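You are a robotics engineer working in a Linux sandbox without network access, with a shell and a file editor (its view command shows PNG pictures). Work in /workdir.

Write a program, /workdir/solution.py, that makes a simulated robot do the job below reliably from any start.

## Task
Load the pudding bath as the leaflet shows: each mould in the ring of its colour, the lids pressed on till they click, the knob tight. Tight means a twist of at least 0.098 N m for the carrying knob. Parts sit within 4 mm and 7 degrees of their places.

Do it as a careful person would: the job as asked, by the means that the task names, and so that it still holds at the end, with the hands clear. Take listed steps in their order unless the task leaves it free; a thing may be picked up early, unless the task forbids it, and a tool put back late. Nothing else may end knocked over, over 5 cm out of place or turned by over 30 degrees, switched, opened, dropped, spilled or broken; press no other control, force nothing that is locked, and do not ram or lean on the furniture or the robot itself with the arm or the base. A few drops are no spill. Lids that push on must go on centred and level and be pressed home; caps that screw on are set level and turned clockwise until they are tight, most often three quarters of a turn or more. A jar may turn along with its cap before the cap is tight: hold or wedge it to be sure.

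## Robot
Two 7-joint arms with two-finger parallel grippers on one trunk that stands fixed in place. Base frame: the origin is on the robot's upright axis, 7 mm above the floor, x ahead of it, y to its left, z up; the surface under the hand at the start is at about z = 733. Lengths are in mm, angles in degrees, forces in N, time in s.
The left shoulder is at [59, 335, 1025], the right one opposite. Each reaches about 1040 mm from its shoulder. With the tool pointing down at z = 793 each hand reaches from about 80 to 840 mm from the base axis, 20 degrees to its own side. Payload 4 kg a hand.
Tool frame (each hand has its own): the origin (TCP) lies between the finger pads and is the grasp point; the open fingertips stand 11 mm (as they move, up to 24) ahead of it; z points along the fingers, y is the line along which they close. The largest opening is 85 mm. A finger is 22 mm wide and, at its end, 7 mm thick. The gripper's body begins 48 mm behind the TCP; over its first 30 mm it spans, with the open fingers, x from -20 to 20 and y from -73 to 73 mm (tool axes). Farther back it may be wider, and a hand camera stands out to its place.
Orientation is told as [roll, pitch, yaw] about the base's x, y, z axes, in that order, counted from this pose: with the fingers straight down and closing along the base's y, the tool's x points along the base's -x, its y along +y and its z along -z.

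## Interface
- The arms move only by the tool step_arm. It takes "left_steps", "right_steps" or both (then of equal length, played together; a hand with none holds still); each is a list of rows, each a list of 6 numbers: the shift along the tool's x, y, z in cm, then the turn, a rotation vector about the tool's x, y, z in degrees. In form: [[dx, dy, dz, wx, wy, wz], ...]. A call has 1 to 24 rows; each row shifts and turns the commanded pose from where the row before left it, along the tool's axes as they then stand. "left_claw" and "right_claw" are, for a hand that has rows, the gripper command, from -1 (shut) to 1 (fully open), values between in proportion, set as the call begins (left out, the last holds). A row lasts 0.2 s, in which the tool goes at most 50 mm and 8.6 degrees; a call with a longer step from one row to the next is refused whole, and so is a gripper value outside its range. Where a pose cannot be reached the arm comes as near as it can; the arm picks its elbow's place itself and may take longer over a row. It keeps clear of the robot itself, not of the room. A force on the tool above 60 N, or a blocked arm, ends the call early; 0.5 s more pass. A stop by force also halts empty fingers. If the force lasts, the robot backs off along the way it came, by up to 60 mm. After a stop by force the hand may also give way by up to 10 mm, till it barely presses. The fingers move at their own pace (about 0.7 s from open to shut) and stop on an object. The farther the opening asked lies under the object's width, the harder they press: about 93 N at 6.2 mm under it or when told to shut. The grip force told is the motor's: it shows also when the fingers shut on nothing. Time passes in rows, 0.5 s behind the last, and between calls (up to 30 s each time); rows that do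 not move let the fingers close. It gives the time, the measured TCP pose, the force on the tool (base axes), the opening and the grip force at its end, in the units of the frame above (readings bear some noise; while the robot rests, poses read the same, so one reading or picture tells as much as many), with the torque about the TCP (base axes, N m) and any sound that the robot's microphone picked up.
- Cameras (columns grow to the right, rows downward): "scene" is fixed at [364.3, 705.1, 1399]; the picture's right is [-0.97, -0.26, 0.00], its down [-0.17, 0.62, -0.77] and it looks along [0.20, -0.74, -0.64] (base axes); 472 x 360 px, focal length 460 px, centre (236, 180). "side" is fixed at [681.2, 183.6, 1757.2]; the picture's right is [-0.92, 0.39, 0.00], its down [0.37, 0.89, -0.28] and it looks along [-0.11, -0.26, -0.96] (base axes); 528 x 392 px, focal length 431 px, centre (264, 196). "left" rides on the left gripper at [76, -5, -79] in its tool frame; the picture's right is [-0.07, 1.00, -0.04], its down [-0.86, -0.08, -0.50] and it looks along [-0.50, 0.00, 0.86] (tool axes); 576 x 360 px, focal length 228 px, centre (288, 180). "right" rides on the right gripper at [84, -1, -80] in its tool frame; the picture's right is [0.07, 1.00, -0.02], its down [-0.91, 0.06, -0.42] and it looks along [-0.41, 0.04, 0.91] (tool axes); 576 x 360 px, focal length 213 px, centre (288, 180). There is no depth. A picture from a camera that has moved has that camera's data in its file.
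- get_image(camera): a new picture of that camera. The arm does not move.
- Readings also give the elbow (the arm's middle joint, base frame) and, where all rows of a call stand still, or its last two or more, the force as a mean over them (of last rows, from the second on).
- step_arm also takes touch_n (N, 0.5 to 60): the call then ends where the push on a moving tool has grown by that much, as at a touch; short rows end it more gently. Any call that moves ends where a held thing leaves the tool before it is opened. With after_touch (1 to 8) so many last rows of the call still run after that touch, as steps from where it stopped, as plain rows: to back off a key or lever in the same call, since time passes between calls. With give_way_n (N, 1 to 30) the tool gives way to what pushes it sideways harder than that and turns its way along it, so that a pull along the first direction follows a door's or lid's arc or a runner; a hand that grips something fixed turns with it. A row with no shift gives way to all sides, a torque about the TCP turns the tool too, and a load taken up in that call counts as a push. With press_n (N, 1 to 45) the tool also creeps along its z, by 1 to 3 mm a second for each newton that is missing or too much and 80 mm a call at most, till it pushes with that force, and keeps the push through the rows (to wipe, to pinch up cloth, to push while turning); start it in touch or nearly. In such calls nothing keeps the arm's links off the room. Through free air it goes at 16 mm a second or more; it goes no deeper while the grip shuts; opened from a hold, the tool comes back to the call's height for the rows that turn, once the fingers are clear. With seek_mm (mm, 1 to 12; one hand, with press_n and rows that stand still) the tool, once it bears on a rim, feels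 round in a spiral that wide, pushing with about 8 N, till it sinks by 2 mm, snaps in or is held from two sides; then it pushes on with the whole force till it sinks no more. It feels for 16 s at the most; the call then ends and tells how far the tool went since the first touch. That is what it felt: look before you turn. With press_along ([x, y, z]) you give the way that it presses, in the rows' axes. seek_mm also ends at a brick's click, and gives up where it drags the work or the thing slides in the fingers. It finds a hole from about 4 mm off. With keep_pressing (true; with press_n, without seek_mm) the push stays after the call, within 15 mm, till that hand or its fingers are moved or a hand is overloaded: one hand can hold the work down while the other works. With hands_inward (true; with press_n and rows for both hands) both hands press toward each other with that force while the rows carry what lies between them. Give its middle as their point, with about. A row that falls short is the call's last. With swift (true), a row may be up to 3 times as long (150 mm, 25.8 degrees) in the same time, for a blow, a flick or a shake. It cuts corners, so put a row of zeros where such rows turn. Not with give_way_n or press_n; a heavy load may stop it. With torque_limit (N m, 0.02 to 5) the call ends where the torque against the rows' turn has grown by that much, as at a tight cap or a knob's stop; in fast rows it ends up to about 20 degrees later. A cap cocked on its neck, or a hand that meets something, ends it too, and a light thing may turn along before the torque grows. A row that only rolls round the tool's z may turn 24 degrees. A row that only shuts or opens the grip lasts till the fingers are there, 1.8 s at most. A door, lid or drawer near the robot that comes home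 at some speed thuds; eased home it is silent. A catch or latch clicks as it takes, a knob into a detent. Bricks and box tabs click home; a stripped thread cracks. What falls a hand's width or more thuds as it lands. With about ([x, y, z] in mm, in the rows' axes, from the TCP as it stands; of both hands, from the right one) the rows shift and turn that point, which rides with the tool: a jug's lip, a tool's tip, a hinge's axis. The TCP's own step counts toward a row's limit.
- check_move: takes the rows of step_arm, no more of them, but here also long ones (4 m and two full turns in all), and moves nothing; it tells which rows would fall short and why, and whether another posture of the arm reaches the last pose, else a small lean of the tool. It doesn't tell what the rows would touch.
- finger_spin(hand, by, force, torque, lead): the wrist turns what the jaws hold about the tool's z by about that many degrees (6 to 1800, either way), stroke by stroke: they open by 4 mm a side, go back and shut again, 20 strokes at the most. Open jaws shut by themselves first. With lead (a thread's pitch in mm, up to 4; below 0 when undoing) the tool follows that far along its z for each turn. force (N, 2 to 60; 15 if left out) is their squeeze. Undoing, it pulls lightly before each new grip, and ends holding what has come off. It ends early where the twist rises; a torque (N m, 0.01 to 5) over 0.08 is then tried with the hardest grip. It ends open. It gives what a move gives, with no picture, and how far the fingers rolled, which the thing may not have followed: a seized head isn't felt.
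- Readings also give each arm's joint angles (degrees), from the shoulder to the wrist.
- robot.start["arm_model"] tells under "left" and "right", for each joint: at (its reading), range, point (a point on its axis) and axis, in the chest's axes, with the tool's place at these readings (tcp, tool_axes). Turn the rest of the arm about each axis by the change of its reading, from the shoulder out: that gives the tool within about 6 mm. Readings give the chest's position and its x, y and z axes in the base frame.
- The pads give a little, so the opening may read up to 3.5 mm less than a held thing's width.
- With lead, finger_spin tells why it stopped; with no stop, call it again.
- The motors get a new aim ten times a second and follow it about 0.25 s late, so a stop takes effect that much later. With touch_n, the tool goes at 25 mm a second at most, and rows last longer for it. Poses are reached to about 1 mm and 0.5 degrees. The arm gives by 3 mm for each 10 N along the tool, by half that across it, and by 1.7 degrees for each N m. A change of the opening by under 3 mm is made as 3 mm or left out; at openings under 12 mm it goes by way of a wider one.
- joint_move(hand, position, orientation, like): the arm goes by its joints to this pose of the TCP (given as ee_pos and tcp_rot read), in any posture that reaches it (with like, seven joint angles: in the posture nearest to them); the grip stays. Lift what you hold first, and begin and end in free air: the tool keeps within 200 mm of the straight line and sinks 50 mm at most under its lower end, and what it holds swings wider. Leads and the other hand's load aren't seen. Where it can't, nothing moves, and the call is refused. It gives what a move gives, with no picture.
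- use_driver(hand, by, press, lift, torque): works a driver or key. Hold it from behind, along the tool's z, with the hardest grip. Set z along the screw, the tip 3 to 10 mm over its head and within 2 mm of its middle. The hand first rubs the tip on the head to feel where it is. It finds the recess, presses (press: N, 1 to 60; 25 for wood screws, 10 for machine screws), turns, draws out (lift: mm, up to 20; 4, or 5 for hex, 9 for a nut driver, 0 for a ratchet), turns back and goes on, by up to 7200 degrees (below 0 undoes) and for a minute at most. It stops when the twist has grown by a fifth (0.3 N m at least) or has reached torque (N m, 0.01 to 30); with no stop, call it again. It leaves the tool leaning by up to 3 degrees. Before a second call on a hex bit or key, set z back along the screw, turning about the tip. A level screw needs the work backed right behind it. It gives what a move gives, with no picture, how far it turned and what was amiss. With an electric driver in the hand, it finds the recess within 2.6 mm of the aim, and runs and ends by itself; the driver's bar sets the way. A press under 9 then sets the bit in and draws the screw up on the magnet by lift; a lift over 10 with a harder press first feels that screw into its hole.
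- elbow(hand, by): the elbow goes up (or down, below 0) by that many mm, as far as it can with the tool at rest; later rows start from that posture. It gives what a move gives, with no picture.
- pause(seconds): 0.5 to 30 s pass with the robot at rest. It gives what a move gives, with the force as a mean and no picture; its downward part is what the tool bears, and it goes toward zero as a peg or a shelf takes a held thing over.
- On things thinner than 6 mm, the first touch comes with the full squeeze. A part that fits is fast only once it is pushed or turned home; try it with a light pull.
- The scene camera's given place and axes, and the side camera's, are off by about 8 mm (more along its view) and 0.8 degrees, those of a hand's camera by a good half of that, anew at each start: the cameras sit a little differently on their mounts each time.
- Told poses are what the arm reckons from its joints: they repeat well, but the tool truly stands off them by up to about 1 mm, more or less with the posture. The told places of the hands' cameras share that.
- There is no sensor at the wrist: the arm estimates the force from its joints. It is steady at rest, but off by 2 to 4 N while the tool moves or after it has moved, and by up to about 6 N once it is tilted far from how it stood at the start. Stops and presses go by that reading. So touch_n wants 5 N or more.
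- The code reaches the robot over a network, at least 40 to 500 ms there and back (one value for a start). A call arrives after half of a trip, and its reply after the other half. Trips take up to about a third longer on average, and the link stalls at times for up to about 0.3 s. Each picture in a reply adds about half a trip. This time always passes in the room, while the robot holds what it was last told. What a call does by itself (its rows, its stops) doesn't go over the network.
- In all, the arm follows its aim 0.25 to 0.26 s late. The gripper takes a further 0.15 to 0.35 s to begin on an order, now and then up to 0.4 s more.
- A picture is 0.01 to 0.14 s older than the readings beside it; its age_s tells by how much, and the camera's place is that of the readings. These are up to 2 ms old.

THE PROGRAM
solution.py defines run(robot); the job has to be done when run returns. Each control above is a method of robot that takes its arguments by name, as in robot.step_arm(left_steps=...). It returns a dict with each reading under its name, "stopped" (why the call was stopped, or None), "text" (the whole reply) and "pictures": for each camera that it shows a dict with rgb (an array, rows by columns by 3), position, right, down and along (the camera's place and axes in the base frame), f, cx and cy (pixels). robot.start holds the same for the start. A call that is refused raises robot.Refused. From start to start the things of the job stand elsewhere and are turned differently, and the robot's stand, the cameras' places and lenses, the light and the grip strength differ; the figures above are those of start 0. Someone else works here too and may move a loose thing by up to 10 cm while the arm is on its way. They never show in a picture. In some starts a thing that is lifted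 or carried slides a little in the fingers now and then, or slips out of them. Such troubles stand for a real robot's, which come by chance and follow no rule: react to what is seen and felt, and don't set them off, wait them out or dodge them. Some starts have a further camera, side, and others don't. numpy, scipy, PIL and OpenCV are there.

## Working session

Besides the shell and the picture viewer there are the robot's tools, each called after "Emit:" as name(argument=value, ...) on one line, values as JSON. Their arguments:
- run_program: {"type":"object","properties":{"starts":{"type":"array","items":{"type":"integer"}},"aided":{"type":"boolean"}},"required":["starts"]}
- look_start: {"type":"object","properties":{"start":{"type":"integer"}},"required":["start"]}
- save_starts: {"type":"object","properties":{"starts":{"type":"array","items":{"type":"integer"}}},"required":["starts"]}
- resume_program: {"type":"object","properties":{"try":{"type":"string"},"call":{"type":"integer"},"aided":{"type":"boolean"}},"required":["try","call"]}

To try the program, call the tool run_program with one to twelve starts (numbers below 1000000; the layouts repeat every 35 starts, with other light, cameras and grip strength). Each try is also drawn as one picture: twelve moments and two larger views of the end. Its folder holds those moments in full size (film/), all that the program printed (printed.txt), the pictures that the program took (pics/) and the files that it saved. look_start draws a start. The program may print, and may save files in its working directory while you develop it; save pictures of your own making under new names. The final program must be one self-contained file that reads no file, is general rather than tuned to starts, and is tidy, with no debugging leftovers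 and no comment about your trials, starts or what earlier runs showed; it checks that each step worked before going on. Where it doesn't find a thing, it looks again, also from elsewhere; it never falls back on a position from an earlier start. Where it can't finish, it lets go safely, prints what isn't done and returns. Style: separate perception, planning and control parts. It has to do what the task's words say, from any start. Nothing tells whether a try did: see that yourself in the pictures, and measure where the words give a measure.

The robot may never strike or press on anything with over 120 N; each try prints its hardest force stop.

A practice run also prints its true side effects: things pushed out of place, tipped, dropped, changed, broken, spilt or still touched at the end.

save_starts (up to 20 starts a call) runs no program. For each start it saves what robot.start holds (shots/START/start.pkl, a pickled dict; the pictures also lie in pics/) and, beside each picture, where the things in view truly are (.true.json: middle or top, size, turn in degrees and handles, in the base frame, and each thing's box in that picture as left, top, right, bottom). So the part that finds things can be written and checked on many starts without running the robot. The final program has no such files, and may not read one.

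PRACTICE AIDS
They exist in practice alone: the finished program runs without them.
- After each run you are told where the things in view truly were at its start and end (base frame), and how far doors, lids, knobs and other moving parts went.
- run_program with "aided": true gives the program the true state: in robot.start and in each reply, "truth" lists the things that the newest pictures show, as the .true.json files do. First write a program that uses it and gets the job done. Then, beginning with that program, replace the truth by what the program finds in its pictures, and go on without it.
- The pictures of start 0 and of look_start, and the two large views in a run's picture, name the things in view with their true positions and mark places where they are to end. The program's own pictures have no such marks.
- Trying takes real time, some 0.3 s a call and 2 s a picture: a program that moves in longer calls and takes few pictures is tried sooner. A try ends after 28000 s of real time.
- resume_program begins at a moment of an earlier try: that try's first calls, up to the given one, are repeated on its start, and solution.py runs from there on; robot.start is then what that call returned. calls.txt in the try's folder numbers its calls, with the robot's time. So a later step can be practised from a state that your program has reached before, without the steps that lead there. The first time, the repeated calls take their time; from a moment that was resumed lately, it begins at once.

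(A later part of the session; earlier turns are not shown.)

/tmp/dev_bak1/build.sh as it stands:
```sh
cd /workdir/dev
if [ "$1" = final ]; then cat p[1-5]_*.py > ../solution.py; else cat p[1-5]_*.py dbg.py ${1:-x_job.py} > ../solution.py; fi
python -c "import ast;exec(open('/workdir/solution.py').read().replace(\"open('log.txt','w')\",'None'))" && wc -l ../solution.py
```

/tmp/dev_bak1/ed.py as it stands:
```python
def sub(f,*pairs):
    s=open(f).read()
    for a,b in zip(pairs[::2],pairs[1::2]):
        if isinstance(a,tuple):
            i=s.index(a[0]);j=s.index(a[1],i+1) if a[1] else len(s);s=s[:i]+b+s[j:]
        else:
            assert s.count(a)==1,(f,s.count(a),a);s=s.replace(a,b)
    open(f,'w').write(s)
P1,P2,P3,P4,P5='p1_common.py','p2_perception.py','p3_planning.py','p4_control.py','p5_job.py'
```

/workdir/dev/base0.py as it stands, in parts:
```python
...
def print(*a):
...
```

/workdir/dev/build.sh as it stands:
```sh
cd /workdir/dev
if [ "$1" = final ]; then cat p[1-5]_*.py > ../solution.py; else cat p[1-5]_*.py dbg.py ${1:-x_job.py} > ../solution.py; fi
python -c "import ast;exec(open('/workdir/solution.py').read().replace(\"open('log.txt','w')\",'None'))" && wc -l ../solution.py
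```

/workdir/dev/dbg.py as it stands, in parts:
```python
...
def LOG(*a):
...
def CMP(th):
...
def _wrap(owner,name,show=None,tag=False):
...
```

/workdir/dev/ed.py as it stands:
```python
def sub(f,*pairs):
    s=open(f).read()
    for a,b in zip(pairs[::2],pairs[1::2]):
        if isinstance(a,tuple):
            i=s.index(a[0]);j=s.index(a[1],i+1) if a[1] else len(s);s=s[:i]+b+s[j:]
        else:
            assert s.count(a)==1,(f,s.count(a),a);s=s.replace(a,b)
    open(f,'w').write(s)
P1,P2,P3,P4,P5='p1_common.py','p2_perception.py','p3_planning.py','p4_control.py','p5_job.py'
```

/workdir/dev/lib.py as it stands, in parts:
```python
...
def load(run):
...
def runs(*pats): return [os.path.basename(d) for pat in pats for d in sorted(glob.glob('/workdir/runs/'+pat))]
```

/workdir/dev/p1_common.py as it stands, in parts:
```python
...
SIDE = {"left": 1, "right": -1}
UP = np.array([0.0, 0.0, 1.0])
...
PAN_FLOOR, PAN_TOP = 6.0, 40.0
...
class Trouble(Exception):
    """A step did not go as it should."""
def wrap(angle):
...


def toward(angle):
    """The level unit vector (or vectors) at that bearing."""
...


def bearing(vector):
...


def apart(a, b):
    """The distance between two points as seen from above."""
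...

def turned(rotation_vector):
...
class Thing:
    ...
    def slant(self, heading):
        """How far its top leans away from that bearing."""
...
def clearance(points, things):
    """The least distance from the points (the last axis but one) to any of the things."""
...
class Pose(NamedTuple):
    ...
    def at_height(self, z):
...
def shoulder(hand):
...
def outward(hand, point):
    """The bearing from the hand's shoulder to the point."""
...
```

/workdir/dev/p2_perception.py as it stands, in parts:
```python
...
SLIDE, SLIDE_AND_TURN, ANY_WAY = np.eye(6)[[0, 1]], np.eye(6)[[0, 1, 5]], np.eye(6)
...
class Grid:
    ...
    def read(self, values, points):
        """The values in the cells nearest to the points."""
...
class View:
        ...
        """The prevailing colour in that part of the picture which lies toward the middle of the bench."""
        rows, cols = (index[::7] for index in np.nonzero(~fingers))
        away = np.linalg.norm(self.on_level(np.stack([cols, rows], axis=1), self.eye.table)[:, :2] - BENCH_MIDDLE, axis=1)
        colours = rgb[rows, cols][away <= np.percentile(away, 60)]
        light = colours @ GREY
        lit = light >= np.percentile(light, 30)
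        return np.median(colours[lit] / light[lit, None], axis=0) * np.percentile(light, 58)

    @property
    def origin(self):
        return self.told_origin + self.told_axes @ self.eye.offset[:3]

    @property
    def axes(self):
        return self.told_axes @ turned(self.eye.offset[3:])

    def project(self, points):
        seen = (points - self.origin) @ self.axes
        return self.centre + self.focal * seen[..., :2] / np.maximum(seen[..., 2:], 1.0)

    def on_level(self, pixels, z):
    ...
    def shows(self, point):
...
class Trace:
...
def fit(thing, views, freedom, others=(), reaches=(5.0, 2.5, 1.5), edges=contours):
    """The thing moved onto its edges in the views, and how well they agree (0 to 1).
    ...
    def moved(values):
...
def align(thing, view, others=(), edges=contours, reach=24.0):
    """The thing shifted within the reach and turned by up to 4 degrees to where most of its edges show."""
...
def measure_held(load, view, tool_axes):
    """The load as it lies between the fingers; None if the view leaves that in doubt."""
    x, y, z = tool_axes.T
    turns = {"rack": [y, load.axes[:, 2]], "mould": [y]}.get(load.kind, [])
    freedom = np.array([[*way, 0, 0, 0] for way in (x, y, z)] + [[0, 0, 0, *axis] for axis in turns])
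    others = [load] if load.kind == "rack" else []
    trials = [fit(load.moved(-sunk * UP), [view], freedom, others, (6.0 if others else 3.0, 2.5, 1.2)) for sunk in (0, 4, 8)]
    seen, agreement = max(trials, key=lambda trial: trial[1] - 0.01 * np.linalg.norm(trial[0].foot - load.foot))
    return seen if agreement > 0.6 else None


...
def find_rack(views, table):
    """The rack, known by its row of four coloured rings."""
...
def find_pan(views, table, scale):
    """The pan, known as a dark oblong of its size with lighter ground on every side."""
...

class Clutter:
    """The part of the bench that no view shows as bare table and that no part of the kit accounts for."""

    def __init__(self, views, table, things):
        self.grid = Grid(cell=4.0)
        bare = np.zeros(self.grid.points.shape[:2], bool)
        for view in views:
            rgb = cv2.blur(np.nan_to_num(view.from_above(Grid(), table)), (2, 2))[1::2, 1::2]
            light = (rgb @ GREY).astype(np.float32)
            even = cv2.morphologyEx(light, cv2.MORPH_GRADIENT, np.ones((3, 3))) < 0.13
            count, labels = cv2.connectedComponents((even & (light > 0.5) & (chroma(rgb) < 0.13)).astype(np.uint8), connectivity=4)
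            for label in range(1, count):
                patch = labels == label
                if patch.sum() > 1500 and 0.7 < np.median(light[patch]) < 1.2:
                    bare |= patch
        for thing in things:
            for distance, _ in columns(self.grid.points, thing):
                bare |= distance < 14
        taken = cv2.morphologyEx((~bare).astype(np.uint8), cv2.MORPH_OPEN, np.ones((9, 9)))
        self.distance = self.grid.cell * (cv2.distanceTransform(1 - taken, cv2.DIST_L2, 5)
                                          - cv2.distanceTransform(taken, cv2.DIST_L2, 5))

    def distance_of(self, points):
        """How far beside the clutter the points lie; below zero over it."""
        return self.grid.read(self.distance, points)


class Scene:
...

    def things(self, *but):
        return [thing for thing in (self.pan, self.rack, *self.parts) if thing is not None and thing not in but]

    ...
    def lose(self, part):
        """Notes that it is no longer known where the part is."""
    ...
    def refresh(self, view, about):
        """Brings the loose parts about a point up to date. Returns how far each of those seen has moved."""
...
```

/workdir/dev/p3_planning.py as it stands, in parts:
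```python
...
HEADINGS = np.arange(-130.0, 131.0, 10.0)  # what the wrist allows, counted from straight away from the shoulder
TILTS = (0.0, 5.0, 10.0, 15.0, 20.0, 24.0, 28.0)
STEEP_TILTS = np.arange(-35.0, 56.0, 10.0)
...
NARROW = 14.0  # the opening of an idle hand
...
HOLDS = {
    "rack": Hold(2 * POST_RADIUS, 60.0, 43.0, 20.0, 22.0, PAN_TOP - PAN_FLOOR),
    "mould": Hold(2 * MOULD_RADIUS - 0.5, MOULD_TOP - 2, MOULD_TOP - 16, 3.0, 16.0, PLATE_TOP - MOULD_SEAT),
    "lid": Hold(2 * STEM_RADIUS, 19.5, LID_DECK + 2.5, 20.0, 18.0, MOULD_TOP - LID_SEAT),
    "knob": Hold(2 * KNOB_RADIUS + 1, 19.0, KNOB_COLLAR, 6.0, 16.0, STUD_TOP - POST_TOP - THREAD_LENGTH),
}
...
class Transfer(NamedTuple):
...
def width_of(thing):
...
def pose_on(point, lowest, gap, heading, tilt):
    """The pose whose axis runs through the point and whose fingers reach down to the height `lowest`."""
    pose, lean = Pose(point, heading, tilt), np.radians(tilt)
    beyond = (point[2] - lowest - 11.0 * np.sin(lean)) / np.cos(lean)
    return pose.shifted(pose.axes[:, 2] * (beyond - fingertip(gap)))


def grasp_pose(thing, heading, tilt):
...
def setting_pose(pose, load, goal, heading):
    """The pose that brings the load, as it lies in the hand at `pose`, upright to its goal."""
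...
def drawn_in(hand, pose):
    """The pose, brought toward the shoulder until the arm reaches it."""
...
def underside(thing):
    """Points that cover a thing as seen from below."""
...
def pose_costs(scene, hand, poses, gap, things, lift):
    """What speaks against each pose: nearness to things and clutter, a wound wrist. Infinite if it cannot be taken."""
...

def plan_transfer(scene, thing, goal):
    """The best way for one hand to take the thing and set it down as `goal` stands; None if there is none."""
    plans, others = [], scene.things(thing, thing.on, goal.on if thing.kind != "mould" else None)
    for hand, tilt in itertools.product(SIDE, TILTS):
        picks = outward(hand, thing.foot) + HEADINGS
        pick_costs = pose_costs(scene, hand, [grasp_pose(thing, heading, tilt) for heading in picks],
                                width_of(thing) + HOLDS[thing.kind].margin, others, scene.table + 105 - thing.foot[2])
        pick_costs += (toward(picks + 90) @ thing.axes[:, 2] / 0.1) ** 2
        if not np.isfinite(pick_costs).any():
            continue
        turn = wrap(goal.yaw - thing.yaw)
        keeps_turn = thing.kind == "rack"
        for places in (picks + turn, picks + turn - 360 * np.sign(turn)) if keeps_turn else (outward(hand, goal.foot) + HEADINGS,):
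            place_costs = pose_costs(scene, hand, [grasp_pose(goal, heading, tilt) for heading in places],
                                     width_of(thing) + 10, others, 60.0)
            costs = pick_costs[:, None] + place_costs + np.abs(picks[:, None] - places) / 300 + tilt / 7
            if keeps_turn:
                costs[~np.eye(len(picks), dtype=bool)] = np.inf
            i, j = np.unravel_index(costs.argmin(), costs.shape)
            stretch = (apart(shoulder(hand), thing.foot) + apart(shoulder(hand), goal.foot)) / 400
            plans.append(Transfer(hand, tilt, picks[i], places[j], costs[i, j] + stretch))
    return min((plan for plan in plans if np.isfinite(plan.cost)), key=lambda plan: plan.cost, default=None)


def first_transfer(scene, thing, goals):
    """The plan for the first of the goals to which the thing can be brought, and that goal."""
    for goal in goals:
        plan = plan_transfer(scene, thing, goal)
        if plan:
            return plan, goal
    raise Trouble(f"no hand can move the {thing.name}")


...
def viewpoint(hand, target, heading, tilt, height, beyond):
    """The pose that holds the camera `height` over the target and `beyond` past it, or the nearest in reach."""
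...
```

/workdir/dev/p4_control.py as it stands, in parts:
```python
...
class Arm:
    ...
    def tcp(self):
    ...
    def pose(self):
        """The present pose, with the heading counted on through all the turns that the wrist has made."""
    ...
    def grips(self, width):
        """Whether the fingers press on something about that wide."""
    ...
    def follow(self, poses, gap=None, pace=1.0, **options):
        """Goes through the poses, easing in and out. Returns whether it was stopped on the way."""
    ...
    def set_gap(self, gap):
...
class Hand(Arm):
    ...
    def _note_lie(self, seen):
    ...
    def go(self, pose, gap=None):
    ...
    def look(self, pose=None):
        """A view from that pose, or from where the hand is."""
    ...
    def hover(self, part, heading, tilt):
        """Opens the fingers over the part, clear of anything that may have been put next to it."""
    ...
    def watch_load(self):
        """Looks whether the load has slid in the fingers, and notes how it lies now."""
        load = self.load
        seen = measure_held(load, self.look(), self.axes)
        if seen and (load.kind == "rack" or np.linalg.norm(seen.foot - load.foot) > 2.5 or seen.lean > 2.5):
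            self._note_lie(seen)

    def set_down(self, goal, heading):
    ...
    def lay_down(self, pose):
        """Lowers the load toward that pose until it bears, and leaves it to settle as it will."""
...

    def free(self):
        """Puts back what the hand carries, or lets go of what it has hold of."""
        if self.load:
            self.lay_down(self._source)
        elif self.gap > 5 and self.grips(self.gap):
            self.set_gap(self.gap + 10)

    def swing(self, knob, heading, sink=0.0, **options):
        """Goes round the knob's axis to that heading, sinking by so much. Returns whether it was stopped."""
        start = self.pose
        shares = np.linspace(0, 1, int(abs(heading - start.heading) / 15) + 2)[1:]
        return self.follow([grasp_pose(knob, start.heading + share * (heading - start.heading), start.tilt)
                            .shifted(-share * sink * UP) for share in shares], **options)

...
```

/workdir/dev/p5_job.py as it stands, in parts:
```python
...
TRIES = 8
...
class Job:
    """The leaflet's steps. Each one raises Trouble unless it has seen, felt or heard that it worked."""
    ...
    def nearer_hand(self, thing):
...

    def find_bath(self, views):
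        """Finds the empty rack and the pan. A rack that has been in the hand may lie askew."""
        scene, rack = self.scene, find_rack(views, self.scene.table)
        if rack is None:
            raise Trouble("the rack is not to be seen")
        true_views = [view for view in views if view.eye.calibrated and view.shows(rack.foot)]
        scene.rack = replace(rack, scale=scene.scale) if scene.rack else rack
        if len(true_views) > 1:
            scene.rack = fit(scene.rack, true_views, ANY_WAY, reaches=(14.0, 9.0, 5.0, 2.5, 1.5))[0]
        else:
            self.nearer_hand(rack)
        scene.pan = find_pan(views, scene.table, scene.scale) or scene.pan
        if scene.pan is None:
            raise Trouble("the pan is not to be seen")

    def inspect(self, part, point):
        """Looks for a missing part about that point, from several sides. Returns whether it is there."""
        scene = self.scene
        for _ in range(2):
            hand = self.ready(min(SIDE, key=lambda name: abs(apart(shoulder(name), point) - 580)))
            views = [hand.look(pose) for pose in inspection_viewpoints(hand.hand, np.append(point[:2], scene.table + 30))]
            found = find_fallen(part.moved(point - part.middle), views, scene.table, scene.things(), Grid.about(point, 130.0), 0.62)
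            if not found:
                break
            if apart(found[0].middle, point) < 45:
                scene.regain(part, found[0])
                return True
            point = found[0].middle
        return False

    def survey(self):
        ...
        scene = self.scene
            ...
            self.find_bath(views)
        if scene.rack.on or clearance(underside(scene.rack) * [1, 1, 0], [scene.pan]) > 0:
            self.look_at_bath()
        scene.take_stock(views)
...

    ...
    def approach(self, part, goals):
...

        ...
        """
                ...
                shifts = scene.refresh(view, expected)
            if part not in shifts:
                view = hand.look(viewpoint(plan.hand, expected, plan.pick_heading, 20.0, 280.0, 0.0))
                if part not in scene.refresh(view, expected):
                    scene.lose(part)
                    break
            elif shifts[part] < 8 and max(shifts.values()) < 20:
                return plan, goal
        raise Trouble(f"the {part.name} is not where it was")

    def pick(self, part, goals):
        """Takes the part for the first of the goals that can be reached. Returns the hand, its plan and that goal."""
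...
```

View /workdir/dev/a.png

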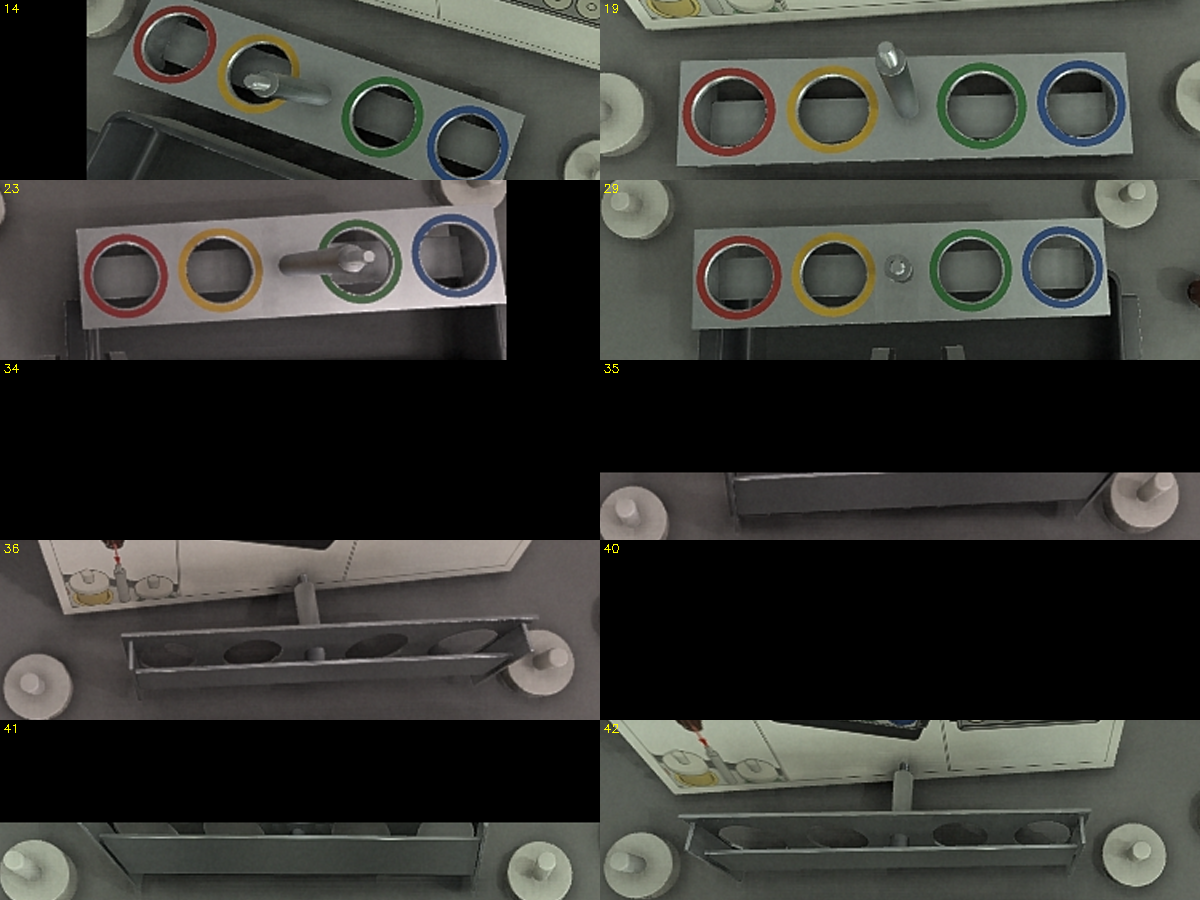

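```bash
cd /workdir/dev && python - <<'E'
from ed import *
sub(P2,'''class Clutter:''','''def fit_rack(guess, views, table):
    """The rack about where it is guessed, standing or leaning on the pan; None if the views do not agree on it."""
    nearest = sorted((view for view in views if view.shows(guess.foot)), key=lambda view: apart(view.origin, guess.foot))[:4]
    for roll, height in ((0, 0), (0, PAN_TOP), (25, 28), (-25, 28), (50, 32), (-50, 32)) if len(nearest) > 1 else ():
        start = replace(guess, foot=np.append(guess.foot[:2], table + height), axes=turned(guess.yaw * UP) @ turned([roll, 0, 0]))
        rack, agreement = fit(align(start, nearest[0], reach=60.0), nearest, ANY_WAY, reaches=(12.0, 8.0, 5.0, 2.5, 1.5))
        if agreement > 0.75:
            return replace(rack, axes=turned(rack.yaw * UP)) if rack.lean < 4 else rack
    return None


class Clutter:''')
sub(P3,"11.0 * np.sin(lean)) / np.cos(lean)","11.0 * abs(np.sin(lean))) / np.cos(lean)",
('def plan_transfer(','def first_transfer'),'''def plan_transfer(scene, thing, goal):
    """The best way for one hand to take the thing and set it down as `goal` stands; None if there is none.

    A round part may be set down at any heading. How a rack is taken fixes how it is set down.
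    """
    plans, others = [], scene.things(thing, thing.on, goal.on if thing.kind != "mould" else None)
    turn, keeps_turn = wrap(goal.yaw - thing.yaw), thing.kind == "rack"
    for hand, tilt in itertools.product(SIDE, TILTS if thing.lean < 4 else STEEP_TILTS[2:]):
        picks = outward(hand, thing.foot) + HEADINGS
        picks += (bearing(thing.axes[:, 2]) - picks + 5) % 10 - 5
        pick_costs = pose_costs(scene, hand, [grasp_pose(thing, heading, tilt) for heading in picks],
                                width_of(thing) + HOLDS[thing.kind].margin, others, scene.table + 105 - thing.foot[2])
        tilts = tilt - np.array([thing.slant(heading) for heading in picks])
        pick_costs += (toward(picks + 90) @ thing.axes[:, 2] / 0.03) ** 2 + np.where(np.abs(tilts - 24) < 36, np.abs(tilts) / 7, np.inf)
        if not np.isfinite(pick_costs).any():
            continue
        for places in (picks + turn, picks + turn - 360 * np.sign(turn)) if keeps_turn else (outward(hand, goal.foot) + HEADINGS,):
            place_costs = pose_costs(scene, hand, [grasp_pose(goal, *angles) for angles in zip(places, tilts)],
                                     width_of(thing) + 10, others, 60.0)
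            costs = pick_costs[:, None] + place_costs + np.abs(picks[:, None] - places) / 300
            if keeps_turn:
                costs[~np.eye(len(picks), dtype=bool)] = np.inf
            i, j = np.unravel_index(costs.argmin(), costs.shape)
            stretch = (apart(shoulder(hand), thing.foot) + apart(shoulder(hand), goal.foot)) / 400
            plans.append(Transfer(hand, tilt, picks[i], places[j], costs[i, j] + stretch))
    return min((plan for plan in plans if np.isfinite(plan.cost)), key=lambda plan: plan.cost, default=None)


''')
sub(P5,('    def find_bath(','    def inspect('),'''    def find_bath(self, views):
        """Finds the empty rack and the pan. A rack that has been in the hand may lie askew, and hide the pan."""
        scene, rack = self.scene, find_rack(views, self.scene.table)
        true_views = [view for view in views if view.eye.calibrated]
        if true_views:
            guesses = [replace(guess, scale=scene.scale) for guess in (rack, scene.rack) if guess]
            rack = next(filter(None, (fit_rack(guess, true_views, scene.table) for guess in guesses)), None)
        if rack is None:
            raise Trouble("the rack is not to be seen")
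        scene.rack = rack
        if not true_views:
            self.nearer_hand(rack)
        if not scene.rack_on_rim:
            scene.pan = find_pan(views, scene.table, scene.scale) or scene.pan
        if scene.pan is None:
            raise Trouble("the pan is not to be seen")

''','''        if scene.rack.on or clearance(underside(scene.rack) * [1, 1, 0], [scene.pan]) > 0:
''','''        if not scene.rack_on_rim:
''')
sub(P2,'''    def things(self, *but):''','''    @property
    def rack_on_rim(self):
        return self.pan is not None and self.rack.on is None and self.rack.foot[2] > self.table + 3.5

    def things(self, *but):''')
E
cat > x_rack_tail.py <<'E'
_wrap(None,'fit_rack',lambda r,*a:'!! FITRACK '+(CMP(r) if r else 'None'))
_pick=Job.pick;_D={}
def _p(job,part,goals):
    hand,plan,goal=r=_pick(job,part,goals);sc=job.scene
    if 'home' not in _D: _D.update(home=replace(part),rng=np.random.default_rng(int(abs(job.link.robot.start['left_ee_pos'][0])*10)),drop=True)
    if _D['drop']:
        _D['drop']=False;f=_D['rng'].uniform(*RANGE[_D.get('k',0)]);h=_D['home']
        g=goal.moved((h.foot-goal.foot)*f/abs((h.foot-goal.foot)@goal.axes[:,1]),_D['rng'].uniform(-5,5)*UP);g.foot[2]=sc.table+53
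        hand.go(setting_pose(hand.pose,part,g,plan.place_heading));LOG('!! DROP',f);print('drop',round(f));hand.set_gap(hand.gap+12)
    return r
Job.pick=_p
def _sl(job):
    rack=job.scene.rack
    if rack and rack.on and not _D.get('drop'):
        print('seated');_D['k']=_D.get('k',0)+1
        if _D['k']>=len(RANGE): return []
        _D['drop']=True;rack.on=None
    return [('rack%d'%_D.get('k',0),job.seat_rack)]
Job.steps_left=_sl;TRIES=3
RANGE=[(6,22),(22,42),(42,75)]
E
cat x_job.py x_rack_tail.py > x_rack.py; sh build.sh x_rack.py; python t7.py 2>&1 | tail -22 | cut -c1-200
```

```text
1946 ../solution.py
0 -79 r:NONE r:r5/5 y:l0/4 g:l0/4 b:r0/5 l:l0/3p0 l:l0/3p0 l:r0/3p0 l:l10/5p0 k:r10/5 l 0.0 260 2.9s
1 -88 r:r5/4[10,19] r:r0/4 y:l10/7 g:r0/4 b:r0/4 l:l0/3p0 l:r0/3p0 l:r0/3p0 l:r15/6p0 k:r0/3 r 0.0 260 2.4s
2 -85 r:l5/4[-20,-21] r:l0/4 y:l0/4 g:l0/4 b:l0/4 l:l0/3p0 l:l0/3p0 l:r0/4p0 l:r0/3p0 k:r24/7 l 0.0 260 2.6s
3 -90 r:r28/8[30,19] r:l5/5 y:l0/4 g:r0/4 b:r5/5 l:l0/3p0 l:l5/4p0 l:r5/4p0 l:l20/7p0 k:r10/5 l 10.0 120 2.1s
4 -91 r:r15/6[20,19] r:l0/4 y:r0/4 g:r0/4 b:r0/4 l:l10/5p0 l:r5/4p0 l:r15/6p0 l:r0/3p0 k:r0/3 r 0.0 260 2.2s
5 -97 r:l20/7[-30,-28] r:l0/4 y:l0/5 g:r0/5 b:r0/4 l:l0/3p0 l:l0/3p0 l:r0/3p0 l:r0/3p0 k:l0/3 l 0.0 260 2.8s
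6 -80 r:l15/6[-30,-25] r:l0/4 y:l0/5 g:r0/4 b:r0/4 l:l0/3p0 l:l0/3p0 l:r0/3p0 l:r0/3p0 k:l0/3 l 0.0 260 3.2s
7 -99 r:l24/7[-20,-29] r:r20/8 y:l0/4 g:l0/4 b:r0/4 l:l5/4p0 l:l0/3p0 l:r5/4p0 l:r0/3p0 k:l0/3 l 0.0 260 2.1s
8 -84 r:r15/6[30,29] r:l0/4 y:l0/4 g:r0/4 b:l10/6 l:l0/3p0 l:l0/3p0 l:r0/3p0 l:r0/3p0 k:l5/4 r 0.0 260 2.9s
9 -83 r:r15/7[70,-105] r:l0/4 y:r0/3 g:r0/4 b:r0/4 l:l0/3p0 l:l0/3p0 l:r0/3p0 l:r0/3p0 k:r20/7 r 0.0 260 2.7s
10 -84 r:r15/6[20,31] r:r0/4 y:r0/4 g:l10/6 b:r0/5 l:l5/4p0 l:r0/3p0 l:r0/3p0 l:r0/3p0 k:r0/3 r 0.0 260 2.7s
11 -84 r:r20/7[20,24] r:l0/4 y:r0/4 g:r5/5 b:r0/4 l:l0/3p0 l:r0/3p0 l:r0/3p0 l:r5/4p0 k:r0/3 r 0.0 260 2.6s
12 -95 r:r20/7[20,21] r:l0/4 y:r5/6 g:r0/5 b:l15/7 l:l0/3p0 l:r5/4p0 l:r0/3p0 l:r0/3p0 k:l10/5 r 0.0 260 1.9s
13 -93 r:r5/6[-10,173] r:l0/3 y:l0/3 g:l0/4 b:r0/4 l:l0/3p0 l:r0/3p0 l:r0/3p0 l:r0/3p0 k:l0/3 l 0.0 260 2.9s
14 -85 r:l24/7[-20,-18] r:l0/5 y:l20/8 g:l10/6 b:r10/6 l:l0/3p0 l:l5/4p0 l:l10/5p10 l:r10/5p10 k:r20/7 l 10.0 140 1.8s
15 -97 r:r24/7[20,18] r:l5/5 y:r5/5 g:r0/4 b:r0/4 l:l10/5p10 l:r10/5p10 l:r10/5p0 l:r0/3p0 k:l15/6 r 0.0 260 1.7s
16 -83 r:l10/5[-30,-24] r:l0/4 y:l0/4 g:l0/4 b:l0/5 l:l0/3p0 l:l0/3p0 l:r0/4p0 l:r0/3p0 k:l0/3 l 0.0 260 3.0s
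17 101 r:l15/6[-30,-22] r:r0/4 y:l0/4 g:r0/4 b:r10/7 l:r0/3p0 l:l0/3p0 l:l0/3p0 l:r15/6p0 k:r0/3 l 0.0 260 2.5s
18 -93 r:r10/5[20,20] r:r0/4 y:r0/4 g:r0/4 b:r0/4 l:l0/3p0 l:r0/3p0 l:r0/3p0 l:r15/6p0 k:r0/3 r 0.0 260 2.6s
19 -92 r:NONE r:l0/4 y:l0/4 g:l0/4 b:r0/4 l:l0/3p0 l:l5/4p0 l:r0/3p0 l:r10/5p0 k:r0/3 l 0.0 260 2.7s
```

Emit:
run_program(starts=[36,39,41,38], aided=true)

```text
start 36: the program ran to its end; ended at 495 s after 249 calls; force stops 0; side effects: none; picture: runs/024_start36/film.png
truly, at the start (base frame, mm): black iron pan middle [650.0, -138.0, 753.0], turned -88.0 degrees; mould rack middle [769.0, -222.0, 780.0], turned -97.0 degrees; red pudding mould middle [547.0, -156.0, 758.0], turned -1.0 degrees; yellow pudding mould middle [753.0, 67.0, 758.0], turned 178.0 degrees; green pudding mould middle [478.0, -224.0, 758.0], turned -93.0 degrees; blue pudding mould middle [480.0, -402.0, 758.0], turned 151.0 degrees; mould lid middle [455.0, 85.0, 747.0], turned -6.0 degrees; mould lid middle [535.0, -288.0, 747.0], turned 176.0 degrees; mould lid middle [645.0, -368.0, 747.0], turned -97.0 degrees; mould lid middle [841.0, -399.0, 747.0], turned 18.0 degrees; carrying knob middle [581.0, 99.0, 747.0], turned 101.0 degrees; lime pick middle [535.0, -468.0, 767.0], turned -98.0 degrees; lime pick middle [589.0, -476.0, 767.0], turned -98.0 degrees; tasting spoon middle [529.0, -518.0, 780.0], turned -99.0 degrees; tasting spoon middle [582.0, -526.0, 780.0], turned -99.0 degrees; lime pick middle [642.0, -484.0, 767.0], turned -98.0 degrees
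truly, at the end (base frame, mm): black iron pan middle [650.0, -138.0, 753.0], turned -88.0 degrees; mould rack middle [649.0, -138.0, 786.0], turned -87.0 degrees; red pudding mould middle [547.0, -156.0, 758.0], turned -1.0 degrees; yellow pudding mould middle [753.0, 67.0, 758.0], turned 178.0 degrees; green pudding mould middle [478.0, -224.0, 758.0], turned -93.0 degrees; blue pudding mould middle [480.0, -402.0, 758.0], turned 151.0 degrees; mould lid middle [455.0, 85.0, 747.0], turned -6.0 degrees; mould lid middle [535.0, -288.0, 747.0], turned 176.0 degrees; mould lid middle [645.0, -368.0, 747.0], turned -97.0 degrees; mould lid middle [841.0, -399.0, 747.0], turned 18.0 degrees; carrying knob middle [581.0, 99.0, 747.0], turned 101.0 degrees; lime pick middle [535.0, -468.0, 767.0], turned -98.0 degrees; tasting spoon middle [529.0, -518.0, 780.0], turned -99.0 degrees; lime pick middle [589.0, -476.0, 767.0], turned -98.0 degrees; tasting spoon middle [582.0, -526.0, 780.0], turned -99.0 degrees; spoon caddy middle [586.0, -498.0, 744.0], turned -99.0 degrees
drop 21
Mishap: the rack slipped out of the fingers.
seated
drop 28
Mishap: the rack slipped out of the fingers.
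seated
drop 63
Mishap: the rack slipped out of the fingers.
seated
seated
The pudding bath is loaded.
calls 249 pics 92 cpu 72

start 39: the program ran to its end; ended at 433 s after 265 calls; force stops 0; side effects: none; picture: runs/024_start39/film.png
truly, at the start (base frame, mm): black iron pan middle [670.0, -91.0, 768.0], turned -91.0 degrees; mould rack middle [774.0, -56.0, 797.0], turned -90.0 degrees; red pudding mould middle [525.0, -119.0, 773.0], turned 145.0 degrees; yellow pudding mould middle [517.0, -251.0, 773.0], turned 85.0 degrees; green pudding mould middle [526.0, -30.0, 773.0], turned -1.0 degrees; blue pudding mould middle [405.0, -63.0, 773.0], turned 159.0 degrees; mould lid middle [437.0, 107.0, 761.0], turned -33.0 degrees; mould lid middle [784.0, 164.0, 761.0], turned -180.0 degrees; mould lid middle [784.0, -282.0, 761.0], turned -17.0 degrees; mould lid middle [821.0, -378.0, 761.0], turned 46.0 degrees; carrying knob middle [693.0, -350.0, 761.0], turned -6.0 degrees; lime pick middle [609.0, -438.0, 780.0], turned -86.0 degrees; tasting spoon middle [613.0, -488.0, 793.0], turned -86.0 degrees; lime pick middle [663.0, -435.0, 780.0], turned -86.0 degrees; tasting spoon middle [667.0, -485.0, 793.0], turned -86.0 degrees; lime pick middle [717.0, -432.0, 780.0], turned -86.0 degrees
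truly, at the end (base frame, mm): black iron pan middle [670.0, -91.0, 768.0], turned -91.0 degrees; mould rack middle [823.0, -62.0, 778.0], turned -90.0 degrees; red pudding mould middle [525.0, -119.0, 773.0], turned 145.0 degrees; yellow pudding mould middle [517.0, -251.0, 773.0], turned 85.0 degrees; green pudding mould middle [526.0, -30.0, 773.0], turned -1.0 degrees; blue pudding mould middle [405.0, -63.0, 773.0], turned 159.0 degrees; mould lid middle [437.0, 107.0, 761.0], turned -33.0 degrees; mould lid middle [784.0, 164.0, 761.0], turned -180.0 degrees; mould lid middle [784.0, -282.0, 761.0], turned -17.0 degrees; mould lid middle [821.0, -378.0, 761.0], turned 46.0 degrees; carrying knob middle [693.0, -350.0, 761.0], turned -6.0 degrees; lime pick middle [609.0, -438.0, 780.0], turned -86.0 degrees; tasting spoon middle [613.0, -488.0, 793.0], turned -86.0 degrees; lime pick middle [663.0, -435.0, 780.0], turned -86.0 degrees; orange pudding pot middle [567.0, -601.0, 774.0], turned -53.0 degrees; tasting spoon middle [667.0, -485.0, 793.0], turned -86.0 degrees
drop 14
Mishap: the rack slipped out of the fingers.
seated
drop 33
Mishap: the rack slipped out of the fingers.
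seated
drop 73
Mishap: the rack slipped out of the fingers.
Mishap: the rack is not to be seen.
Mishap: the rack is not to be seen.
Not done: rack2.
calls 265 pics 104 cpu 84

start 41: the program ran to its end; ended at 334 s after 206 calls; force stops 0; side effects: none; picture: runs/024_start41/film.png
truly, at the start (base frame, mm): black iron pan middle [641.0, 24.0, 760.0], turned -80.0 degrees; mould rack middle [757.0, 21.0, 786.0], turned -85.0 degrees; red pudding mould middle [445.0, 55.0, 764.0], turned 95.0 degrees; yellow pudding mould middle [629.0, 284.0, 764.0], turned 29.0 degrees; green pudding mould middle [493.0, -160.0, 764.0], turned -171.0 degrees; blue pudding mould middle [378.0, -68.0, 764.0], turned 70.0 degrees; mould lid middle [496.0, 169.0, 753.0], turned 94.0 degrees; mould lid middle [739.0, 217.0, 753.0], turned -153.0 degrees; mould lid middle [689.0, -205.0, 753.0], turned 146.0 degrees; mould lid middle [508.0, -90.0, 753.0], turned 34.0 degrees; carrying knob middle [529.0, 25.0, 754.0], turned 78.0 degrees; lime pick middle [573.0, -290.0, 774.0], turned -118.0 degrees; tasting spoon middle [548.0, -338.0, 787.0], turned -118.0 degrees; lime pick middle [621.0, -316.0, 774.0], turned -118.0 degrees; tasting spoon middle [596.0, -363.0, 787.0], turned -118.0 degrees; spoon caddy middle [609.0, -338.0, 750.0], turned -118.0 degrees
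truly, at the end (base frame, mm): black iron pan middle [641.0, 24.0, 760.0], turned -80.0 degrees; mould rack middle [600.0, 17.0, 787.0], turned -82.0 degrees; red pudding mould middle [445.0, 55.0, 764.0], turned 95.0 degrees; yellow pudding mould middle [629.0, 284.0, 764.0], turned 29.0 degrees; green pudding mould middle [493.0, -160.0, 764.0], turned -171.0 degrees; blue pudding mould middle [378.0, -68.0, 764.0], turned 70.0 degrees; mould lid middle [496.0, 169.0, 753.0], turned 94.0 degrees; mould lid middle [739.0, 217.0, 753.0], turned -153.0 degrees; mould lid middle [689.0, -205.0, 753.0], turned 146.0 degrees; mould lid middle [508.0, -90.0, 753.0], turned 34.0 degrees; carrying knob middle [529.0, 25.0, 754.0], turned 78.0 degrees; orange pudding pot middle [453.0, -502.0, 769.0], turned -74.0 degrees; tasting spoon middle [548.0, -338.0, 787.0], turned -118.0 degrees; tasting spoon middle [643.0, -388.0, 787.0], turned -118.0 degrees; spoon caddy middle [609.0, -338.0, 750.0], turned -118.0 degrees; pink pudding pot middle [492.0, -649.0, 769.0], turned -112.0 degrees
drop 17
Mishap: the rack slipped out of the fingers.
seated
drop 26
Mishap: the rack slipped out of the fingers.
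Mishap: the rack is not to be seen.
Mishap: the rack is not to be seen.
Not done: rack1.
calls 206 pics 84 cpu 67

start 38: the program ran to its end; ended at 466 s after 267 calls; force stops 0; side effects: none; picture: runs/024_start38/film.png
truly, at the start (base frame, mm): black iron pan middle [698.0, 3.0, 771.0], turned -90.0 degrees; mould rack middle [838.0, -49.0, 801.0], turned -79.0 degrees; red pudding mould middle [533.0, -187.0, 776.0], turned -176.0 degrees; yellow pudding mould middle [545.0, 78.0, 776.0], turned -77.0 degrees; green pudding mould middle [496.0, -105.0, 776.0], turned -21.0 degrees; blue pudding mould middle [553.0, 160.0, 776.0], turned 118.0 degrees; mould lid middle [782.0, 275.0, 763.0], turned -169.0 degrees; mould lid middle [641.0, 231.0, 763.0], turned 90.0 degrees; mould lid middle [601.0, -86.0, 763.0], turned -50.0 degrees; mould lid middle [748.0, -258.0, 763.0], turned -31.0 degrees; carrying knob middle [662.0, -289.0, 764.0], turned -116.0 degrees; lime pick middle [647.0, -376.0, 783.0], turned -80.0 degrees; tasting spoon middle [655.0, -428.0, 796.0], turned -80.0 degrees
truly, at the end (base frame, mm): black iron pan middle [698.0, 3.0, 771.0], turned -90.0 degrees; mould rack middle [699.0, 3.0, 807.0], turned -90.0 degrees; red pudding mould middle [533.0, -187.0, 776.0], turned -176.0 degrees; yellow pudding mould middle [545.0, 78.0, 776.0], turned -77.0 degrees; green pudding mould middle [496.0, -105.0, 776.0], turned -21.0 degrees; blue pudding mould middle [553.0, 160.0, 776.0], turned 118.0 degrees; mould lid middle [782.0, 275.0, 763.0], turned -169.0 degrees; mould lid middle [641.0, 231.0, 763.0], turned 90.0 degrees; mould lid middle [601.0, -86.0, 763.0], turned -50.0 degrees; mould lid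 middle [748.0, -258.0, 763.0], turned -31.0 degrees; carrying knob middle [662.0, -289.0, 764.0], turned -116.0 degrees; lime pick middle [647.0, -376.0, 783.0], turned -80.0 degrees; tasting spoon middle [655.0, -428.0, 796.0], turned -80.0 degrees; lime pick middle [699.0, -368.0, 783.0], turned -80.0 degrees; tasting spoon middle [709.0, -419.0, 796.0], turned -80.0 degrees; orange pudding pot middle [665.0, -551.0, 776.0], turned -107.0 degrees
drop 15
Mishap: the rack slipped out of the fingers.
seated
drop 39
Mishap: the rack slipped out of the fingers.
Mishap: the left hand was stopped on its way.
seated
drop 46
Mishap: the rack slipped out of the fingers.
seated
seated
The pudding bath is loaded.
calls 267 pics 99 cpu 75
```

```bash
cd /workdir/dev && for r in 36 39 41 38; do echo == $r; grep -E "DROP|FITRACK|= approach|TROUBLE.*(stopped|not)" ../runs/024_start$r/log.txt | sed -e 's/np.float64//g; s/\(\.[0-9]\)[0-9]*/\1/g' | cut -c1-125; done; python - <<'E'
from lib import *
for run in runs('024*'):
    R=pickle.load(open(f'/workdir/runs/{run}/rec.pkl','rb'));print(run,[(t['centre'],t['tilt'],t['foot_top_z']) for t in R[-3]['truth'] if t['name']=='mould rack'])
E
grep -B6 "stopped on its way" ../runs/024_start38/log.txt | cut -c1-330
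```

```text
== 36
  = approach Transfer(hand='right', tilt=10.0, pick_heading=(60.0), place_heading=(69.2), cost=(6.7)) rack [768.9, -221.3, 73
!! DROP 21.0
  = fit_rack !! FITRACK rack [669.3, -152.9, 771.3] yaw -91.3 lean 0.0 | err [-0.7, 1.1, -0.7] tyaw -91 ttilt 0
  = approach Transfer(hand='right', tilt=0.0, pick_heading=(20.0), place_heading=(23.5), cost=(3.2)) rack [669.2, -153.1, 771
  = approach Transfer(hand='right', tilt=0.0, pick_heading=(20.0), place_heading=(19.7), cost=(3.1)) rack [648.6, -137.4, 739
!! DROP 28.1
  = fit_rack !! FITRACK rack [676.2, -158.3, 770.9] yaw -84.7 lean 0.0 | err [-0.8, 0.7, -0.1] tyaw -85 ttilt 0
  = approach Transfer(hand='right', tilt=0.0, pick_heading=(20.0), place_heading=(16.9), cost=(3.1)) rack [676.3, -158.2, 770
  = approach Transfer(hand='right', tilt=0.0, pick_heading=(20.0), place_heading=(19.7), cost=(3.1)) rack [648.2, -137.7, 739
!! DROP 62.7
  = fit_rack !! FITRACK rack [734.0, -166.7, 734.1] yaw -87.8 lean 0.0 | err [0.0, 1.3, 0.1] tyaw -88 ttilt 0
  = approach Transfer(hand='right', tilt=0.0, pick_heading=(50.0), place_heading=(49.9), cost=(3.6)) rack [733.7, -166.8, 734
== 39
  = approach Transfer(hand='right', tilt=15.0, pick_heading=(40.0), place_heading=(39.0), cost=(6.0)) rack [774.0, -55.4, 748
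!! DROP 14.1
  = fit_rack !! FITRACK rack [683.5, -85.1, 771.8] yaw -94.8 lean 7.4 | err [3.5, 5.9, 19.8] tyaw -95 ttilt 7
  = approach Transfer(hand='right', tilt=(5.0), pick_heading=(50.4), place_heading=(54.3), cost=(3.9)) rack [683.8, -85.1, 77
  = approach Transfer(hand='right', tilt=0.0, pick_heading=(20.0), place_heading=(19.5), cost=(3.3)) rack [669.5, -91.4, 754.
!! DROP 33.4
  = fit_rack !! FITRACK rack [701.9, -78.7, 788.3] yaw -87.0 lean 0.0 | err [-0.1, 0.3, 0.3] tyaw -87 ttilt 0
  = approach Transfer(hand='right', tilt=0.0, pick_heading=(20.0), place_heading=(15.9), cost=(3.4)) rack [702.4, -78.5, 788.
  = approach Transfer(hand='right', tilt=0.0, pick_heading=(20.0), place_heading=(20.1), cost=(3.3)) rack [668.0, -91.0, 754.
!! DROP 73.1
  = fit_rack !! FITRACK None
!! TROUBLE survey the rack is not to be seen
  = fit_rack !! FITRACK None
!! TROUBLE survey the rack is not to be seen
== 41
  = approach Transfer(hand='left', tilt=15.0, pick_heading=(-50.0), place_heading=(-45.5), cost=(6.0)) rack [757.1, 20.3, 740
!! DROP 16.6
  = fit_rack !! FITRACK rack [651.7, 23.6, 761.8] yaw -73.9 lean 6.7 | err [0.7, -5.4, 15.8] tyaw -74 ttilt 7
  = approach Transfer(hand='left', tilt=(5.0), pick_heading=(-77.9), place_heading=(-84.3), cost=(4.1)) rack [651.6, 23.2, 76
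  = approach Transfer(hand='left', tilt=0.0, pick_heading=(-29.9), place_heading=(-29.9), cost=(3.3)) rack [639.0, 22.9, 745.
!! DROP 25.9
  = fit_rack !! FITRACK None
!! TROUBLE survey the rack is not to be seen
  = fit_rack !! FITRACK None
!! TROUBLE survey the rack is not to be seen
== 38
  = approach Transfer(hand='right', tilt=28.0, pick_heading=(40.0), place_heading=(28.9), cost=(8.1)) rack [836.0, -49.8, 747
!! DROP 15.3
  = fit_rack !! FITRACK rack [704.2, 1.3, 770.5] yaw -92.6 lean 6.3 | err [-1.8, 5.3, 15.5] tyaw -93 ttilt 7
  = approach Transfer(hand='right', tilt=(15.0), pick_heading=(89.8), place_heading=(92.4), cost=(5.5)) rack [705.7, 1.3, 770
  = approach Transfer(hand='left', tilt=10.0, pick_heading=(-30.0), place_heading=(-29.7), cost=(5.0)) rack [696.6, 0.4, 755.
!! DROP 38.5
!! TROUBLE survey the left hand was stopped on its way
  = fit_rack !! FITRACK rack [390.5, 166.4, 746.7] yaw -73.3 lean 0.0 | err [-0.5, -1.6, 1.7] tyaw -73 ttilt 1
  = approach Transfer(hand='left', tilt=5.0, pick_heading=(-20.0), place_heading=(-36.7), cost=(3.5)) rack [391.3, 166.7, 746
  = approach Transfer(hand='right', tilt=10.0, pick_heading=(30.0), place_heading=(29.1), cost=(5.0)) rack [696.0, 1.8, 753.7
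!! DROP 45.7
  = fit_rack !! FITRACK rack [742.5, -15.1, 789.5] yaw -86.3 lean 0.0 | err [-1.5, -1.1, -2.5] tyaw -87 ttilt 0
  = approach Transfer(hand='right', tilt=15.0, pick_heading=(30.0), place_heading=(26.1), cost=(5.8)) rack [743.1, -15.2, 789
024_start36 [([734.0, -168.0, 780.0], 0, [734.0, 825.0])]
024_start38 [([744.0, -14.0, 843.0], 0, [792.0, 894.0])]
024_start39 [([823.0, -62.0, 778.0], 104, [731.0, 824.0])]
024_start41 [([600.0, 17.0, 787.0], 73, [741.0, 832.0])]
   #147 pic 56 left 
   #148 t251 l x4 [703.9, 119.9, 991.0] h-0.3 t28.0 F [0.9, -0.2, -3.5] Mz 0.02 gap 16.30 16.40  
   #149 pic 57 left 
   #150 t253 l x5 [704.4, 240.1, 990.2] h0.2 t27.9 F [-1.8, -2.6, -2.9] Mz 0.24 gap 16.30 16.40  
   #151 pic 58 left 
   #152 t255 l x10 [416.7, 180.3, 1020.3] h-0.3 t0.3 F [0.6, 0.6, -0.5] Mz -0.04 gap 13.20 0.00  ['heard: thud', 'stopped in row 10 (left hand): the held thing left the tool; the commanded pose is now the measured one']
!! TROUBLE survey the left hand was stopped on its way
```

```bash
cd /workdir/dev && cat > t25.py <<'E'
from lib import *
from collections import defaultdict
D=defaultdict(list)
for run in runs(*sys.argv[1:]):
    for m in re.finditer(r'measure_held (.*?) \[.*?err (\[.*?\]) tyaw \S+ ttilt (\d+) SEEN(.*)',open(f'/workdir/runs/{run}/log.txt').read()):
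        s=re.search(r'lean (\S+) . err (\[.*?\])',m[4]);a=np.array(eval(m[2]));b=np.array(eval(s[2])) if s else np.full(3,np.nan)
        D[m[1].split()[-1]].append([np.hypot(*a[:2]),a[2],np.hypot(*b[:2]),b[2],int(m[3]),float(s[1]) if s else np.nan])
for k,v in D.items():
    v=np.array(v);print(k,len(v),'none',np.isnan(v[:,2]).sum())
    for i,n in enumerate(['prior xy','prior z','seen xy','seen z','tilt','seen tilt']): print('  ',n,np.nanpercentile(v[:,i],[0,5,50,95,100]).round(1))
E
python t25.py '018*' '019*' '020*' '021*'
```

```text
rack 23 none 0
   prior xy [0.3 0.3 0.8 1.4 2.1]
   prior z [-1.3 -1.1  0.4  3.1  7. ]
   seen xy [0.2 0.2 0.7 1.6 1.7]
   seen z [-1.6 -1.3  0.2  1.5  1.9]
   tilt [0. 0. 0. 1. 1.]
   seen tilt [0.1 0.1 0.5 0.8 1.2]
mould 82 none 0
   prior xy [0.  0.1 0.7 1.5 1.9]
   prior z [-2.3 -1.5 -0.3  0.9  6.9]
   seen xy [0.1 0.2 0.9 1.9 2.4]
   seen z [-2.9 -1.8 -0.6  1.1  1.3]
   tilt [0. 0. 0. 1. 1.]
   seen tilt [0.1 0.1 0.4 1.3 1.7]
lid 84 none 0
   prior xy [0.1 0.2 0.6 1.4 1.7]
   prior z [-2.2 -1.7 -0.4  0.7  0.9]
   seen xy [0.  0.2 0.7 1.5 2. ]
   seen z [-4.8 -1.5  0.2  1.3  3.1]
   tilt [0. 0. 0. 1. 4.]
   seen tilt [0.  0.1 0.2 0.5 0.7]
knob 16 none 0
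   prior xy [0.1 0.2 0.6 1.6 1.8]
   prior z [-4.9 -2.1 -0.2  1.4  3.6]
   seen xy [0.4 0.4 1.3 2.6 3.8]
   seen z [-2.6 -2.5 -0.6  1.2  2.2]
   tilt [0. 0. 0. 1. 1.]
   seen tilt [0.1 0.1 0.2 0.4 0.5]
```

```bash
cd /workdir/dev && python - <<'E'
from ed import *
sub(P4,'''        seen = measure_held(load, self.look(), self.axes)
        if seen and (load.kind == "rack" or np.linalg.norm(seen.foot - load.foot) > 2.5 or seen.lean > 2.5):
            self._note_lie(seen)
''','''        seen = measure_held(load, self.look(), self.axes) or load
        if load.kind == "rack" or apart(seen.foot, load.foot) > 4 or seen.lean > 2.5:
            self._note_lie(seen)
        elif abs(seen.foot[2] - load.foot[2]) > 2.5:
            self._note_lie(load.moved((seen.foot - load.foot) * UP))
''',('    def free(self):','    def swing('),'''    def free(self):
        """Puts back what the hand carries, or lets go of what it has hold of, and lifts the fingers clear."""
        if self.load:
            self.lay_down(self._source)
        elif self.grips(self.gap):
            self.set_gap(self.gap + NARROW)
        heights = np.arange(self.tcp[2] + 20, self.scene.table + 200, 20)
        if len(heights):
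            self.follow([drawn_in(self.hand, self.pose.at_height(z)) for z in heights], pace=0.4)

''')
sub(P2,"for sunk in (0, 4, 8)]","for sunk in (-4, 0, 4, 8)]")
sub(P5,('''            if part not in shifts:
                view =''','''        raise Trouble(f"the {part.name} is not where it was")'''),'''            if part not in shifts:
                shifts = scene.refresh(hand.look(viewpoint(plan.hand, expected, plan.pick_heading, 20.0, 280.0, 0.0)), expected)
                if part not in shifts:
                    scene.lose(part)
                    break
                if shifts[part] < 8:
                    hand.hover(part, plan.pick_heading, plan.tilt)
            if shifts[part] < 8 and max(shifts.values()) < 20:
                return plan, goal
''')
E
sh build.sh
```

```text
1933 ../solution.py
```

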